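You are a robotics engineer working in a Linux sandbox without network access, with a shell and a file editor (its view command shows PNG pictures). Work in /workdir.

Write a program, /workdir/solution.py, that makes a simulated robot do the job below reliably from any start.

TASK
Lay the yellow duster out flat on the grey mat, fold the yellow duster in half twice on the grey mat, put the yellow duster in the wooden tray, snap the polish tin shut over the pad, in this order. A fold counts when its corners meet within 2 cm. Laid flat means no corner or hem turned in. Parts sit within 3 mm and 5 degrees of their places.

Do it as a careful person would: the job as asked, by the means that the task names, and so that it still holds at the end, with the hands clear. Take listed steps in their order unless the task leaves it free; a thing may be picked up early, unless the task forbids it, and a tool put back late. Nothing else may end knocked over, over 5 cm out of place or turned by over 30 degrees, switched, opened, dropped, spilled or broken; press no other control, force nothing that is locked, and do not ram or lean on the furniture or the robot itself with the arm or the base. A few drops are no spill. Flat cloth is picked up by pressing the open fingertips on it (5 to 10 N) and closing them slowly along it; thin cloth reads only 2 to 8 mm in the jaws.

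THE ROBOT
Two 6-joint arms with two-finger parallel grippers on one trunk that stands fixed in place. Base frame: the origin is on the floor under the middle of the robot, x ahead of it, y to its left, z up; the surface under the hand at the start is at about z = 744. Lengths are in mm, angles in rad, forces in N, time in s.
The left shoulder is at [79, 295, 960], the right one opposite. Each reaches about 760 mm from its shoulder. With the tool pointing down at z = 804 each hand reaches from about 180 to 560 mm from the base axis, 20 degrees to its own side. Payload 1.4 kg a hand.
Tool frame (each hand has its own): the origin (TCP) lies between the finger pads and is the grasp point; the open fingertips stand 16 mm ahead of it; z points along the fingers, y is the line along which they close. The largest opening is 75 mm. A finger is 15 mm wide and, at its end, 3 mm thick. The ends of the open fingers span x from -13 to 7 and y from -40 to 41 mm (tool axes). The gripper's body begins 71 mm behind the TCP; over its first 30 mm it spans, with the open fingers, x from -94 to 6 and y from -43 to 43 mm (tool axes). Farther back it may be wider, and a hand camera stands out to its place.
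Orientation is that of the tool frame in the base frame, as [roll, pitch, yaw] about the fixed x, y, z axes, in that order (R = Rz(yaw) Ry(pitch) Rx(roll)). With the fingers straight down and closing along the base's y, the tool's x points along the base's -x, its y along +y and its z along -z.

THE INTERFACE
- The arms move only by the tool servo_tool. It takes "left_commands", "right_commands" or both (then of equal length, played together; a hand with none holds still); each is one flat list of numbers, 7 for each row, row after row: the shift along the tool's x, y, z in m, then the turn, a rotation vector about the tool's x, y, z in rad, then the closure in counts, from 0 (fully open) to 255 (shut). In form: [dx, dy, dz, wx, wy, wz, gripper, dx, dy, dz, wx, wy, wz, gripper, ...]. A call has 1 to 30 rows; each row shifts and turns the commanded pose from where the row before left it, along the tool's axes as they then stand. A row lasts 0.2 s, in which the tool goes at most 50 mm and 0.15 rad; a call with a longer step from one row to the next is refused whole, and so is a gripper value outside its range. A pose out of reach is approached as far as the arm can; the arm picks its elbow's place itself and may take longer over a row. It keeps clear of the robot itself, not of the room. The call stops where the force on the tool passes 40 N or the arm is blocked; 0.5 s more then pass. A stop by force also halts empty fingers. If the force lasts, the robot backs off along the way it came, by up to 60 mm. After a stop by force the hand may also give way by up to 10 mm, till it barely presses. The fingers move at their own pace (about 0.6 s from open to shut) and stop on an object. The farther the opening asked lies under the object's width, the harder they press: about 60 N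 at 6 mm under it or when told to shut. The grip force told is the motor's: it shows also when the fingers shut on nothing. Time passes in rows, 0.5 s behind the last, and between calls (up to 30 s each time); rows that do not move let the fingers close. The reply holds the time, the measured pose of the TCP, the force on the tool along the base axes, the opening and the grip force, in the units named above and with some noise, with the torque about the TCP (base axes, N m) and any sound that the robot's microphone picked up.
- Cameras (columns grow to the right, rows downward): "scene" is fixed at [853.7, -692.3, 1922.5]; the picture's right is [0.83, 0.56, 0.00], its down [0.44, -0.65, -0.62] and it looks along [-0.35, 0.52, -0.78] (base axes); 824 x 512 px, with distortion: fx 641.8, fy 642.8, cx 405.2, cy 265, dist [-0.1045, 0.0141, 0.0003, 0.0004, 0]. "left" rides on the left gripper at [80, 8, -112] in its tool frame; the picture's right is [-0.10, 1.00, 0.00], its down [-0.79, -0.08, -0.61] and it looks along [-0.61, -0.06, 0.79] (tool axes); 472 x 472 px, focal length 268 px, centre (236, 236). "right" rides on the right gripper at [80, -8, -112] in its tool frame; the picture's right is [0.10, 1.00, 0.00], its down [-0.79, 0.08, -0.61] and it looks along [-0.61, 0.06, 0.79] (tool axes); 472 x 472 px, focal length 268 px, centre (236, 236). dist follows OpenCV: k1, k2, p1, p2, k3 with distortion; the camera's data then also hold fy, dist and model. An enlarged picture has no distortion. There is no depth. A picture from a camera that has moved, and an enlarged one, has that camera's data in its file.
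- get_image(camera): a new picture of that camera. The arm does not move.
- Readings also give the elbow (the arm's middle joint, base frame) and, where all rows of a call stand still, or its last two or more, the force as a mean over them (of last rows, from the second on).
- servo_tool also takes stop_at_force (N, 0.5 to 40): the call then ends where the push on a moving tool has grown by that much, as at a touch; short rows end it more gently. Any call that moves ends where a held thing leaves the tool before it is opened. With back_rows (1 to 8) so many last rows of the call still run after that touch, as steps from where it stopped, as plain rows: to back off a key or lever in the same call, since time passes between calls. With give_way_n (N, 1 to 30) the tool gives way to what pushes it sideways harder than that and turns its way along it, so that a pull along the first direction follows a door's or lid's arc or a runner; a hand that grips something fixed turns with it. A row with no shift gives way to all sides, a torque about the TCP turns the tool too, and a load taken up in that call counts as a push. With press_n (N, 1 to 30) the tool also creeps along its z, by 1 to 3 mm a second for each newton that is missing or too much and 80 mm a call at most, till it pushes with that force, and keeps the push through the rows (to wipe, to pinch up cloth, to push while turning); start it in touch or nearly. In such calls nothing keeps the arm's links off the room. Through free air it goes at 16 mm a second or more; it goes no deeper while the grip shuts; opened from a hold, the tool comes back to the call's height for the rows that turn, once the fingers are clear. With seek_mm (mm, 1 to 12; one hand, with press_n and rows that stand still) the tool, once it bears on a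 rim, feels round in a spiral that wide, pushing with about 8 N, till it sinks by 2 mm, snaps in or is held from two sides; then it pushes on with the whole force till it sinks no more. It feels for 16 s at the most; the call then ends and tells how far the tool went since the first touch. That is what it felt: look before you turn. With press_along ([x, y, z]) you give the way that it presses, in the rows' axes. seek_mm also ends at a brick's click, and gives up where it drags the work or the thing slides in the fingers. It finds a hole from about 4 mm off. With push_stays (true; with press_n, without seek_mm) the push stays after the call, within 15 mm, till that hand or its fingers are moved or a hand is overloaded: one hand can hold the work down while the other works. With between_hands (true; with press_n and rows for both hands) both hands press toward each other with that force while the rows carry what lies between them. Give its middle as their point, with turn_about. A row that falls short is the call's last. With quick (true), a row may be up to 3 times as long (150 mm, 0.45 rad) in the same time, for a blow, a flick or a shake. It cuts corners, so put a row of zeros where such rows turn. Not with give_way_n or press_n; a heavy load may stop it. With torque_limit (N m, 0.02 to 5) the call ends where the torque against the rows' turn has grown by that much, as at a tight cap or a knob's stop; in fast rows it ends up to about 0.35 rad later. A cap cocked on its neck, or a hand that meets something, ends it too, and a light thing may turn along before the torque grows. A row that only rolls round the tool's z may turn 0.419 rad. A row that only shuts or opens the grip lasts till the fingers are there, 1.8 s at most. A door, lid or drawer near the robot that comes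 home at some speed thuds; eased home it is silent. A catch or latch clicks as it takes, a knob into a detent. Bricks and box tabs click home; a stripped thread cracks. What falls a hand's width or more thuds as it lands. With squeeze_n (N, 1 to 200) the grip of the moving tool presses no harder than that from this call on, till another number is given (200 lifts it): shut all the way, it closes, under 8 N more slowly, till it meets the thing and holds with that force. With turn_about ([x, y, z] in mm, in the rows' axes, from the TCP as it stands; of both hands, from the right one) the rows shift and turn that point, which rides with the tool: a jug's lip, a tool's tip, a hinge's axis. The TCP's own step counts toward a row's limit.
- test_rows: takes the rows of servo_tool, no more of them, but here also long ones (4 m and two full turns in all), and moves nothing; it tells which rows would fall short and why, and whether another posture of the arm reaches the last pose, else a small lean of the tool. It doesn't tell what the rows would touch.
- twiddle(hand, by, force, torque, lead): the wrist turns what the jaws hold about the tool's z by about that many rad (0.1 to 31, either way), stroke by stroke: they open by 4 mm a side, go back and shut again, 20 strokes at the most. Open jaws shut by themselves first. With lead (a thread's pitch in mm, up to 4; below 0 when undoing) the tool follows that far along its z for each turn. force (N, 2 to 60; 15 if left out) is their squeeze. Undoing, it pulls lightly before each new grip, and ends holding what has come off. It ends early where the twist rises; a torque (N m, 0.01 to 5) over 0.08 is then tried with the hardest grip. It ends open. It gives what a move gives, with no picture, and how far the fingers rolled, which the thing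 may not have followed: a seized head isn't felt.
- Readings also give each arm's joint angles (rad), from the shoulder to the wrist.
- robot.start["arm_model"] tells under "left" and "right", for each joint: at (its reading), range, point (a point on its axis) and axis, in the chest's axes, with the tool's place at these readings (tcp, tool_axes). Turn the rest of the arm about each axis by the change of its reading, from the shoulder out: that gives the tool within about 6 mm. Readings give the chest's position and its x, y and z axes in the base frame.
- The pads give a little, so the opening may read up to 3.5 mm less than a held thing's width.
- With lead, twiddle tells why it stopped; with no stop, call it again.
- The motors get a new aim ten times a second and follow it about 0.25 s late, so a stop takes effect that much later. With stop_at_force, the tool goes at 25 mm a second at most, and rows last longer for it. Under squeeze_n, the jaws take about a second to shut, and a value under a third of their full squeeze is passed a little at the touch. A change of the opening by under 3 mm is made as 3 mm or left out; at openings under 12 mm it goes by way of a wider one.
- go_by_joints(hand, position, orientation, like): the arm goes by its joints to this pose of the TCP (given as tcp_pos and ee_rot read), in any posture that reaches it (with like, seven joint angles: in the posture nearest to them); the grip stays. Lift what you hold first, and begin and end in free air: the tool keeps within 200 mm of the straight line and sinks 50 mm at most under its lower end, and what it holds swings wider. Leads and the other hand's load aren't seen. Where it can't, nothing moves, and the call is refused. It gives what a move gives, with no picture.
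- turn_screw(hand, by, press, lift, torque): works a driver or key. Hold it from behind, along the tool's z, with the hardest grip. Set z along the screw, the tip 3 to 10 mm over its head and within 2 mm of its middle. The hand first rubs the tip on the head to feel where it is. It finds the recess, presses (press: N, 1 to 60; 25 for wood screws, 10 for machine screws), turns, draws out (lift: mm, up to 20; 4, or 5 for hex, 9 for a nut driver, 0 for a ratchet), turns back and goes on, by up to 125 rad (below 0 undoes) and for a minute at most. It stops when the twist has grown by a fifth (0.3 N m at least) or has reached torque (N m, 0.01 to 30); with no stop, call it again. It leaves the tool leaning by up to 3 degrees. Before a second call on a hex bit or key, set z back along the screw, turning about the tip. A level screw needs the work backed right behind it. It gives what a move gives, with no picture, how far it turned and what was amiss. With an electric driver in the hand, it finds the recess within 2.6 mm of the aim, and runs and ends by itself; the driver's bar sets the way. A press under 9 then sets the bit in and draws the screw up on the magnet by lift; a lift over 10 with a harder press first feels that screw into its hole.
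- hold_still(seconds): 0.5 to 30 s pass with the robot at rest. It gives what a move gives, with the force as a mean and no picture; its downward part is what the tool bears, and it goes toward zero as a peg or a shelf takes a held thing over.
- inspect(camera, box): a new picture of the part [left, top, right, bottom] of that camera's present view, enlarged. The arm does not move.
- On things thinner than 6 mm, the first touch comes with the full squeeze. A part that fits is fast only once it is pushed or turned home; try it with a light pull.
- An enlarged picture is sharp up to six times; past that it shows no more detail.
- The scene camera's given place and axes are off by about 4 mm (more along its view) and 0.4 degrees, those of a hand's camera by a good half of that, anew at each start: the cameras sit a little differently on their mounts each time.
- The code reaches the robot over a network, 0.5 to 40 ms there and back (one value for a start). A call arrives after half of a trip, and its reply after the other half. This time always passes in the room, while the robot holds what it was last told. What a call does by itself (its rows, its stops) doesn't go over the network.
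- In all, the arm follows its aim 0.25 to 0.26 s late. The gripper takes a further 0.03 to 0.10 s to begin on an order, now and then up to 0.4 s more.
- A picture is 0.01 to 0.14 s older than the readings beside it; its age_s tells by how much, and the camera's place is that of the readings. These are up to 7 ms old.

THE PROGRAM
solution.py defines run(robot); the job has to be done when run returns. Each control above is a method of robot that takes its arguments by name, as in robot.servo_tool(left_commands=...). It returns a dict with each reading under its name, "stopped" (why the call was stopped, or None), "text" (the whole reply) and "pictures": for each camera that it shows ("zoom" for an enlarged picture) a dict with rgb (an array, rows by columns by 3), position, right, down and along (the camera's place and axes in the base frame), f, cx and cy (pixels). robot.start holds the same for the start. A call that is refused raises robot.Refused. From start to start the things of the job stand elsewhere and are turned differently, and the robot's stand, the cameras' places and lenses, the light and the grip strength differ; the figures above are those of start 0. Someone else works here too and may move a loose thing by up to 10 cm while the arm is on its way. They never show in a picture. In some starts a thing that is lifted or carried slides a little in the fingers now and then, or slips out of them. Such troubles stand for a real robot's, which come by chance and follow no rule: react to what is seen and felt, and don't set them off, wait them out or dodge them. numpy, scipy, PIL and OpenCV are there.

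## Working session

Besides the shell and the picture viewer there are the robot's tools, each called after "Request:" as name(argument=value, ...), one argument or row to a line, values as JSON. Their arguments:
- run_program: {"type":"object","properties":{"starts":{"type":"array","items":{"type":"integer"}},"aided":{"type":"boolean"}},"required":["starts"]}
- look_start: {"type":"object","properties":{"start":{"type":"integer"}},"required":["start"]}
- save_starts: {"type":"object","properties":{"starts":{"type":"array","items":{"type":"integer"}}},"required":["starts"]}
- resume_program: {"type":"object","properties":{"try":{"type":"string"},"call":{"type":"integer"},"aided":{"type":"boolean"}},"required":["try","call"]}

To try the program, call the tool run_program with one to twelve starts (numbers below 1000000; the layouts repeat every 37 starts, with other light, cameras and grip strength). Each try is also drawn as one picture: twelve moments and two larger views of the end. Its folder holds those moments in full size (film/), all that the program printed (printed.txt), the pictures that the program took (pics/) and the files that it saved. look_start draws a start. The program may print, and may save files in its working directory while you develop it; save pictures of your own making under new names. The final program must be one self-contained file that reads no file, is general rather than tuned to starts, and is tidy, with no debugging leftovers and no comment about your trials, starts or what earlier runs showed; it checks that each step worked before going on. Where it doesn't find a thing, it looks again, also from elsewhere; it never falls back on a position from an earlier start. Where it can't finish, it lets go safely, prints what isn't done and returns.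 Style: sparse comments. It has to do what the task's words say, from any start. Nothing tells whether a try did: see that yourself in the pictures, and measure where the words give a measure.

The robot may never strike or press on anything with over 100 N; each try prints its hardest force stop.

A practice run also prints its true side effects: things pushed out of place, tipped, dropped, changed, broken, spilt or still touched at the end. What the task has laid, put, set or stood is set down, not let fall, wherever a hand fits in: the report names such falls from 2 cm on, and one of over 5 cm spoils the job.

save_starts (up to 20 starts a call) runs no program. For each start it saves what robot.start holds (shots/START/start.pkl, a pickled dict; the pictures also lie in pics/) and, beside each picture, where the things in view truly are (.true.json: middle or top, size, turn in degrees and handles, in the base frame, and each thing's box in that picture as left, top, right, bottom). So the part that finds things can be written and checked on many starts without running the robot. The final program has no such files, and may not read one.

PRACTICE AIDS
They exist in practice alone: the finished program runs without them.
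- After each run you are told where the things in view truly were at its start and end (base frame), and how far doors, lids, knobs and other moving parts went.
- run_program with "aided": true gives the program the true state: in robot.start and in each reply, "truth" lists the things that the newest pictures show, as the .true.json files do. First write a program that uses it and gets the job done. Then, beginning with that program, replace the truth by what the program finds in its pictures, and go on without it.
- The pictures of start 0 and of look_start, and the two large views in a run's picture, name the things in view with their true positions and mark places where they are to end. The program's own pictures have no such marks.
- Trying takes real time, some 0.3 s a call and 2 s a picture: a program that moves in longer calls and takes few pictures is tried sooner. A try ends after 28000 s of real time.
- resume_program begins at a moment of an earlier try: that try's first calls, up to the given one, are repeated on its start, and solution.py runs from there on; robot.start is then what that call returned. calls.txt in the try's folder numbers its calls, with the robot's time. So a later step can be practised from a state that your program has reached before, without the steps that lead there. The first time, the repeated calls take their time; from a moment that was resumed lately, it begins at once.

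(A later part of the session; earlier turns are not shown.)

```bash
cd /workdir; ls; wc -l src/*.py dev/x9.py dev/debug.py solution.py; cat dev/build.sh; cat dev/x9.py
```

```text
__pycache__
dev
pics
runs
shots
solution.py
src
src_048
start0
view
   153 src/00_geometry.py
   198 src/10_camera.py
   194 src/20_rig.py
   150 src/30_outline.py
   108 src/40_bench.py
   250 src/50_hands.py
   442 src/60_duster.py
   230 src/70_tin.py
    58 src/80_run.py
     8 dev/x9.py
   124 dev/debug.py
  1916 solution.py
  3831 total
#!/bin/sh
cd /workdir; cat src/*.py dev/debug.py $@ > solution.py
python3 - >> solution.py <<'E'
import glob
C={}
for f in sorted(glob.glob('/workdir/runs/*/calib.txt')): C.update(eval(open(f).read()))
print('CALIB='+repr(C))
E
python3 -m py_compile solution.py
ROUNDS,TIMES=10,1
def main(robot):
    LIMIT[:]=[1100,1400]
    j=Job.__new__(Job); j.bench=ready(robot); j.done=0
    try: j.do_duster()
    except Setback as e: note('GAVE UP',e); j.bench.park()
    if TIN_TOO: j.do_tin()
TIN_TOO=False
```

Request:
run_program(
  starts=[0,1,2,3,4,5,9,10,16,19,29,22],
  aided=true,
)

```text
start 0: the program ran to its end; ended at 289 s after 239 calls; force stops 0; side effects: none; picture: runs/050_start0/film.png
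truly, at the start (base frame, mm): yellow duster middle [376.0, 24.0, 762.0], its own corners [[350.0, 71.0, 746.0], [274.0, -15.0, 731.0], [392.0, 24.0, 775.0], [497.0, 88.0, 741.0]], 29% lying open; grey mat top [545.0, -175.0, 744.0], turned -90.0 degrees; wooden tray top [560.0, 220.0, 746.0], turned -90.0 degrees; polish tin middle [387.0, 241.0, 763.0], turned -81.0 degrees; round pad middle [351.0, 147.0, 748.0], turned 101.0 degrees; polish tin lid middle [346.0, 335.0, 746.0], turned -28.0 degrees; wooden tray middle [560.0, 220.0, 755.0], turned -90.0 degrees
truly, at the end (base frame, mm): yellow duster middle [553.0, 215.0, 750.0], its own corners [[631.0, 132.0, 751.0], [638.0, 143.0, 752.0], [623.0, 114.0, 747.0], [624.0, 115.0, 753.0]], 27% lying open; grey mat top [545.0, -175.0, 744.0], turned -90.0 degrees; wooden tray top [560.0, 220.0, 746.0], turned -90.0 degrees; polish tin middle [387.0, 241.0, 763.0], turned -81.0 degrees; round pad middle [351.0, 147.0, 748.0], turned 101.0 degrees; polish tin lid middle [346.0, 335.0, 746.0], turned -28.0 degrees; wooden tray middle [560.0, 220.0, 755.0], turned -90.0 degrees; left chest side middle [545.0, -555.0, 813.0], turned -90.0 degrees; chest cover board middle [395.0, -615.0, 757.0], turned -90.0 degrees; chest partition middle [545.0, -615.0, 796.0], turned -90.0 degrees

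start 1: the program ran to its end; ended at 353 s after 283 calls; force stops 0; side effects: none; picture: runs/050_start1/film.png
truly, at the start (base frame, mm): yellow duster middle [459.0, -40.0, 766.0], its own corners [[419.0, -21.0, 749.0], [383.0, -115.0, 747.0], [460.0, -57.0, 791.0], [523.0, 47.0, 785.0]], 26% lying open; grey mat top [595.0, -225.0, 744.0], turned -90.0 degrees; wooden tray top [610.0, 170.0, 746.0], turned -90.0 degrees; polish tin middle [435.0, 135.0, 763.0], turned -71.0 degrees; round pad middle [362.0, 67.0, 748.0], turned -17.0 degrees; polish tin lid middle [422.0, 259.0, 746.0], turned -117.0 degrees; wooden tray middle [610.0, 170.0, 755.0], turned -90.0 degrees
truly, at the end (base frame, mm): yellow duster middle [458.0, -225.0, 751.0], its own corners [[418.0, -249.0, 749.0], [440.0, -126.0, 745.0], [447.0, -247.0, 748.0], [552.0, -435.0, 745.0]], 58% lying open; grey mat top [595.0, -225.0, 744.0], turned -90.0 degrees; wooden tray top [610.0, 170.0, 746.0], turned -90.0 degrees; polish tin middle [435.0, 135.0, 763.0], turned -71.0 degrees; round pad middle [362.0, 67.0, 748.0], turned -17.0 degrees; polish tin lid middle [422.0, 259.0, 746.0], turned -117.0 degrees; wooden tray middle [610.0, 170.0, 755.0], turned -90.0 degrees

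start 2: the program ran to its end; ended at 304 s after 261 calls; force stops 0; side effects: none; picture: runs/050_start2/film.png
truly, at the start (base frame, mm): yellow duster middle [457.0, -2.0, 767.0], its own corners [[429.0, 36.0, 748.0], [360.0, -41.0, 756.0], [452.0, -18.0, 803.0], [579.0, 76.0, 747.0]], 26% lying open; grey mat top [545.0, -125.0, 744.0], turned -90.0 degrees; wooden tray top [560.0, 270.0, 746.0], turned -90.0 degrees; polish tin middle [365.0, 301.0, 763.0], turned 13.0 degrees; round pad middle [383.0, 193.0, 748.0], turned -48.0 degrees; polish tin lid middle [382.0, 429.0, 746.0], turned 132.0 degrees; wooden tray middle [560.0, 270.0, 755.0], turned -90.0 degrees
truly, at the end (base frame, mm): yellow duster middle [563.0, 268.0, 752.0], its own corners [[661.0, 168.0, 757.0], [656.0, 181.0, 748.0], [492.0, 358.0, 767.0], [672.0, 200.0, 750.0]], 28% lying open; grey mat top [545.0, -125.0, 744.0], turned -90.0 degrees; wooden tray top [560.0, 270.0, 746.0], turned -90.0 degrees; polish tin middle [365.0, 301.0, 763.0], turned 13.0 degrees; round pad middle [383.0, 193.0, 748.0], turned -48.0 degrees; polish tin lid middle [382.0, 429.0, 746.0], turned 132.0 degrees; wooden tray middle [560.0, 270.0, 755.0], turned -90.0 degrees; left chest side middle [545.0, -505.0, 813.0], turned -90.0 degrees; chest cover board middle [395.0, -565.0, 757.0], turned -90.0 degrees; chest partition middle [545.0, -565.0, 796.0], turned -90.0 degrees

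start 3: the program ran to its end; ended at 321 s after 262 calls; force stops 0; side effects: none; picture: runs/050_start3/film.png
truly, at the start (base frame, mm): yellow duster middle [429.0, -57.0, 765.0], its own corners [[398.0, -18.0, 746.0], [331.0, -108.0, 746.0], [433.0, -54.0, 776.0], [549.0, -18.0, 746.0]], 25% lying open; grey mat top [495.0, -175.0, 744.0], turned -90.0 degrees; wooden tray top [510.0, 220.0, 746.0], turned -90.0 degrees; polish tin middle [269.0, 237.0, 763.0], turned -148.0 degrees; round pad middle [338.0, 120.0, 748.0], turned 163.0 degrees; polish tin lid middle [333.0, 366.0, 746.0], turned 95.0 degrees; wooden tray middle [510.0, 220.0, 755.0], turned -90.0 degrees
truly, at the end (base frame, mm): yellow duster middle [398.0, -195.0, 747.0], its own corners [[464.0, -8.0, 745.0], [482.0, -364.0, 745.0], [482.0, -379.0, 745.0], [481.0, -57.0, 760.0]], 52% lying open; grey mat top [495.0, -175.0, 744.0], turned -90.0 degrees; wooden tray top [510.0, 220.0, 746.0], turned -90.0 degrees; polish tin middle [269.0, 237.0, 763.0], turned -148.0 degrees; round pad middle [338.0, 120.0, 748.0], turned 163.0 degrees; polish tin lid middle [333.0, 366.0, 746.0], turned 95.0 degrees; left chest side middle [495.0, -555.0, 813.0], turned -90.0 degrees; wooden tray middle [510.0, 220.0, 755.0], turned -90.0 degrees; chest cover board middle [345.0, -615.0, 757.0], turned -90.0 degrees; chest partition middle [495.0, -615.0, 796.0], turned -90.0 degrees

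start 4: the program ran to its end; ended at 338 s after 277 calls; force stops 0; side effects: none; picture: runs/050_start4/film.png
truly, at the start (base frame, mm): yellow duster middle [446.0, -37.0, 766.0], its own corners [[408.0, 0.0, 745.0], [347.0, -96.0, 750.0], [481.0, -39.0, 785.0], [552.0, 23.0, 745.0]], 27% lying open; grey mat top [545.0, -225.0, 744.0], turned -90.0 degrees; wooden tray top [560.0, 170.0, 746.0], turned -90.0 degrees; polish tin middle [394.0, 84.0, 763.0], turned 6.0 degrees; round pad middle [335.0, 321.0, 748.0], turned 94.0 degrees; polish tin lid middle [376.0, 245.0, 746.0], turned -91.0 degrees; wooden tray middle [560.0, 170.0, 755.0], turned -90.0 degrees
truly, at the end (base frame, mm): yellow duster middle [569.0, 179.0, 750.0], its own corners [[659.0, 115.0, 756.0], [656.0, 93.0, 747.0], [656.0, 97.0, 749.0], [657.0, 98.0, 750.0]], 26% lying open; grey mat top [545.0, -225.0, 744.0], turned -90.0 degrees; wooden tray top [560.0, 170.0, 746.0], turned -90.0 degrees; polish tin middle [394.0, 84.0, 763.0], turned 6.0 degrees; round pad middle [335.0, 321.0, 748.0], turned 94.0 degrees; polish tin lid middle [376.0, 245.0, 746.0], turned -91.0 degrees; wooden tray middle [560.0, 170.0, 755.0], turned -90.0 degrees; left chest side middle [545.0, -605.0, 813.0], turned -90.0 degrees

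start 5: the program ran to its end; ended at 349 s after 283 calls; force stops 0; side effects: none; picture: runs/050_start5/film.png
truly, at the start (base frame, mm): yellow duster middle [335.0, 16.0, 763.0], its own corners [[310.0, 67.0, 745.0], [239.0, -24.0, 745.0], [318.0, -130.0, 769.0], [449.0, 93.0, 749.0]], 32% lying open; grey mat top [495.0, -125.0, 744.0], turned -90.0 degrees; wooden tray top [510.0, 270.0, 746.0], turned -90.0 degrees; polish tin middle [334.0, 260.0, 763.0], turned -91.0 degrees; round pad middle [269.0, 171.0, 748.0], turned -172.0 degrees; polish tin lid middle [342.0, 363.0, 746.0], turned -3.0 degrees; wooden tray middle [510.0, 270.0, 755.0], turned -90.0 degrees
truly, at the end (base frame, mm): yellow duster middle [518.0, 279.0, 753.0], its own corners [[411.0, 358.0, 753.0], [594.0, 179.0, 760.0], [600.0, 168.0, 759.0], [597.0, 178.0, 747.0]], 29% lying open; grey mat top [495.0, -125.0, 744.0], turned -90.0 degrees; wooden tray top [510.0, 270.0, 746.0], turned -90.0 degrees; polish tin middle [334.0, 260.0, 763.0], turned -91.0 degrees; round pad middle [269.0, 171.0, 748.0], turned -172.0 degrees; polish tin lid middle [342.0, 363.0, 746.0], turned -3.0 degrees; wooden tray middle [510.0, 270.0, 755.0], turned -90.0 degrees; left chest side middle [495.0, -505.0, 813.0], turned -90.0 degrees; chest cover board middle [345.0, -565.0, 757.0], turned -90.0 degrees; chest partition middle [495.0, -565.0, 796.0], turned -90.0 degrees; right chest side middle [495.0, -625.0, 813.0], turned -90.0 degrees; board holder middle [520.0, -565.0, 751.0], turned -90.0 degrees; chest backboard middle [576.0, -565.0, 789.0], turned -90.0 degrees

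start 9: the program ran to its end; ended at 346 s after 297 calls; force stops 0; side effects: none; picture: runs/050_start9/film.png
truly, at the start (base frame, mm): yellow duster middle [345.0, 156.0, 768.0], its own corners [[300.0, 179.0, 745.0], [281.0, 69.0, 748.0], [360.0, 161.0, 791.0], [415.0, 282.0, 756.0]], 23% lying open; grey mat top [495.0, -75.0, 744.0], turned -90.0 degrees; wooden tray top [510.0, 320.0, 746.0], turned -90.0 degrees; polish tin middle [328.0, 301.0, 763.0], turned -25.0 degrees; round pad middle [285.0, 220.0, 748.0], turned -46.0 degrees; polish tin lid middle [327.0, 412.0, 746.0], turned -157.0 degrees; wooden tray middle [510.0, 320.0, 755.0], turned -90.0 degrees
truly, at the end (base frame, mm): yellow duster middle [521.0, 328.0, 750.0], its own corners [[611.0, 228.0, 750.0], [607.0, 228.0, 747.0], [609.0, 272.0, 751.0], [588.0, 249.0, 756.0]], 28% lying open; grey mat top [495.0, -75.0, 744.0], turned -90.0 degrees; wooden tray top [510.0, 320.0, 746.0], turned -90.0 degrees; polish tin middle [328.0, 301.0, 763.0], turned -25.0 degrees; polish tin lid middle [327.0, 412.0, 746.0], turned -157.0 degrees; wooden tray middle [510.0, 320.0, 755.0], turned -90.0 degrees; left chest side middle [495.0, -455.0, 813.0], turned -90.0 degrees; chest partition middle [495.0, -515.0, 796.0], turned -90.0 degrees; chest cover board middle [345.0, -515.0, 757.0], turned -90.0 degrees; right chest side middle [495.0, -575.0, 813.0], turned -90.0 degrees; board holder middle [520.0, -515.0, 751.0], turned -90.0 degrees; chest backboard middle [576.0, -515.0, 789.0], turned -90.0 degrees

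start 10: the program ran to its end; ended at 350 s after 281 calls; force stops 0; side effects: none; picture: runs/050_start10/film.png
truly, at the start (base frame, mm): yellow duster middle [326.0, -26.0, 766.0], its own corners [[289.0, 23.0, 745.0], [215.0, -69.0, 748.0], [345.0, -32.0, 761.0], [451.0, 49.0, 750.0]], 28% lying open; grey mat top [445.0, -225.0, 744.0], turned -90.0 degrees; wooden tray top [460.0, 170.0, 746.0], turned -90.0 degrees; polish tin middle [265.0, 192.0, 763.0], turned 65.0 degrees; round pad middle [234.0, 77.0, 748.0], turned -95.0 degrees; polish tin lid middle [264.0, 343.0, 746.0], turned 173.0 degrees; wooden tray middle [460.0, 170.0, 755.0], turned -90.0 degrees
truly, at the end (base frame, mm): yellow duster middle [461.0, 177.0, 751.0], its own corners [[553.0, 113.0, 752.0], [550.0, 101.0, 752.0], [551.0, 93.0, 750.0], [550.0, 89.0, 747.0]], 26% lying open; grey mat top [445.0, -225.0, 744.0], turned -90.0 degrees; wooden tray top [460.0, 170.0, 746.0], turned -90.0 degrees; polish tin middle [265.0, 192.0, 763.0], turned 65.0 degrees; round pad middle [234.0, 77.0, 748.0], turned -95.0 degrees; polish tin lid middle [264.0, 343.0, 746.0], turned 173.0 degrees; wooden tray middle [460.0, 170.0, 755.0], turned -90.0 degrees; left chest side middle [445.0, -605.0, 813.0], turned -90.0 degrees; chest partition middle [445.0, -665.0, 796.0], turned -90.0 degrees

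start 16: the program ran to its end; ended at 401 s after 290 calls; force stops 0; side effects: none; picture: runs/050_start16/film.png
truly, at the start (base frame, mm): yellow duster middle [509.0, -31.0, 765.0], its own corners [[468.0, 5.0, 748.0], [428.0, -91.0, 747.0], [493.0, -88.0, 755.0], [621.0, 87.0, 748.0]], 30% lying open; grey mat top [595.0, -125.0, 744.0], turned -90.0 degrees; wooden tray top [610.0, 270.0, 746.0], turned -90.0 degrees; polish tin middle [411.0, 404.0, 763.0], turned 100.0 degrees; round pad middle [409.0, 202.0, 748.0], turned 9.0 degrees; polish tin lid middle [410.0, 313.0, 746.0], turned 39.0 degrees; wooden tray middle [610.0, 270.0, 755.0], turned -90.0 degrees
truly, at the end (base frame, mm): yellow duster middle [459.0, -120.0, 756.0], its own corners [[546.0, -349.0, 749.0], [491.0, -83.0, 771.0], [480.0, -13.0, 757.0], [496.0, -122.0, 745.0]], 28% lying open; grey mat top [595.0, -125.0, 744.0], turned -90.0 degrees; wooden tray top [610.0, 270.0, 746.0], turned -90.0 degrees; polish tin middle [411.0, 404.0, 763.0], turned 100.0 degrees; round pad middle [409.0, 202.0, 748.0], turned 9.0 degrees; polish tin lid middle [410.0, 313.0, 746.0], turned 39.0 degrees; chest cover board middle [445.0, -565.0, 757.0], turned -90.0 degrees; left chest side middle [595.0, -505.0, 813.0], turned -90.0 degrees; wooden tray middle [610.0, 270.0, 755.0], turned -90.0 degrees; chest partition middle [595.0, -565.0, 796.0], turned -90.0 degrees

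start 19: the program ran to its end; ended at 332 s after 268 calls; force stops 0; side effects: none; picture: runs/050_start19/film.png
truly, at the start (base frame, mm): yellow duster middle [484.0, 108.0, 765.0], its own corners [[455.0, 147.0, 750.0], [389.0, 40.0, 748.0], [508.0, 113.0, 778.0], [587.0, 199.0, 779.0]], 25% lying open; grey mat top [595.0, -75.0, 744.0], turned -90.0 degrees; wooden tray top [610.0, 320.0, 746.0], turned -90.0 degrees; polish tin middle [400.0, 286.0, 763.0], turned -21.0 degrees; round pad middle [408.0, 207.0, 748.0], turned -90.0 degrees; polish tin lid middle [428.0, 373.0, 746.0], turned -93.0 degrees; wooden tray middle [610.0, 320.0, 755.0], turned -90.0 degrees
truly, at the end (base frame, mm): yellow duster middle [602.0, 315.0, 751.0], its own corners [[509.0, 384.0, 761.0], [695.0, 219.0, 747.0], [697.0, 210.0, 750.0], [700.0, 238.0, 750.0]], 27% lying open; grey mat top [595.0, -75.0, 744.0], turned -90.0 degrees; wooden tray top [610.0, 320.0, 746.0], turned -90.0 degrees; polish tin middle [400.0, 286.0, 763.0], turned -21.0 degrees; round pad middle [408.0, 207.0, 748.0], turned -90.0 degrees; polish tin lid middle [428.0, 373.0, 746.0], turned -93.0 degrees; wooden tray middle [610.0, 320.0, 755.0], turned -90.0 degrees; chest cover board middle [445.0, -515.0, 757.0], turned -90.0 degrees; left chest side middle [595.0, -455.0, 813.0], turned -90.0 degrees; chest partition middle [595.0, -515.0, 796.0], turned -90.0 degrees; right chest side middle [595.0, -575.0, 813.0], turned -90.0 degrees

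start 29: the program ran to its end; ended at 317 s after 265 calls; force stops 0; side effects: none; picture: runs/050_start29/film.png
truly, at the start (base frame, mm): yellow duster middle [370.0, 11.0, 767.0], its own corners [[338.0, 49.0, 747.0], [275.0, -32.0, 756.0], [410.0, 2.0, 800.0], [467.0, 106.0, 745.0]], 23% lying open; grey mat top [445.0, -125.0, 744.0], turned -90.0 degrees; wooden tray top [460.0, 270.0, 746.0], turned -90.0 degrees; polish tin middle [266.0, 242.0, 763.0], turned 109.0 degrees; round pad middle [274.0, 166.0, 748.0], turned 174.0 degrees; polish tin lid middle [275.0, 406.0, 746.0], turned 97.0 degrees; wooden tray middle [460.0, 270.0, 755.0], turned -90.0 degrees
truly, at the end (base frame, mm): yellow duster middle [474.0, 231.0, 759.0], its own corners [[588.0, 136.0, 765.0], [554.0, 149.0, 772.0], [362.0, 342.0, 747.0], [587.0, 170.0, 774.0]], 32% lying open; grey mat top [445.0, -125.0, 744.0], turned -90.0 degrees; wooden tray top [460.0, 270.0, 746.0], turned -90.0 degrees; polish tin middle [266.0, 242.0, 763.0], turned 109.0 degrees; round pad middle [274.0, 166.0, 748.0], turned 174.0 degrees; polish tin lid middle [275.0, 406.0, 746.0], turned 97.0 degrees; wooden tray middle [460.0, 270.0, 755.0], turned -90.0 degrees; left chest side middle [445.0, -505.0, 813.0], turned -90.0 degrees; chest partition middle [445.0, -565.0, 796.0], turned -90.0 degrees; chest cover board middle [295.0, -565.0, 757.0], turned -90.0 degrees; right chest side middle [445.0, -625.0, 813.0], turned -90.0 degrees; chest backboard middle [527.0, -565.0, 789.0], turned -90.0 degrees; board holder middle [470.0, -565.0, 751.0], turned -90.0 degrees

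start 22: the program ran to its end; ended at 348 s after 298 calls; force stops 0; side effects: none; picture: runs/050_start22/film.png
truly, at the start (base frame, mm): yellow duster middle [405.0, 46.0, 766.0], its own corners [[365.0, 88.0, 745.0], [310.0, -8.0, 748.0], [454.0, 45.0, 778.0], [524.0, 104.0, 745.0]], 25% lying open; grey mat top [495.0, -75.0, 744.0], turned -90.0 degrees; wooden tray top [510.0, 320.0, 746.0], turned -90.0 degrees; polish tin middle [299.0, 344.0, 763.0], turned -150.0 degrees; round pad middle [328.0, 240.0, 748.0], turned -9.0 degrees; polish tin lid middle [304.0, 447.0, 746.0], turned -121.0 degrees; wooden tray middle [510.0, 320.0, 755.0], turned -90.0 degrees
truly, at the end (base frame, mm): yellow duster middle [512.0, 262.0, 758.0], its own corners [[621.0, 176.0, 768.0], [619.0, 186.0, 763.0], [619.0, 182.0, 760.0], [452.0, 360.0, 748.0]], 31% lying open; grey mat top [495.0, -75.0, 744.0], turned -90.0 degrees; wooden tray top [510.0, 320.0, 746.0], turned -90.0 degrees; polish tin middle [299.0, 344.0, 763.0], turned -150.0 degrees; round pad middle [328.0, 240.0, 748.0], turned -9.0 degrees; polish tin lid middle [304.0, 447.0, 746.0], turned -121.0 degrees; wooden tray middle [510.0, 320.0, 755.0], turned -90.0 degrees; left chest side middle [495.0, -455.0, 813.0], turned -90.0 degrees; chest cover board middle [345.0, -515.0, 757.0], turned -90.0 degrees; chest partition middle [495.0, -515.0, 796.0], turned -90.0 degrees; right chest side middle [495.0, -575.0, 813.0], turned -90.0 degrees; board holder middle [520.0, -515.0, 751.0], turned -90.0 degrees; chest backboard middle [576.0, -515.0, 789.0], turned -90.0 degrees
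```

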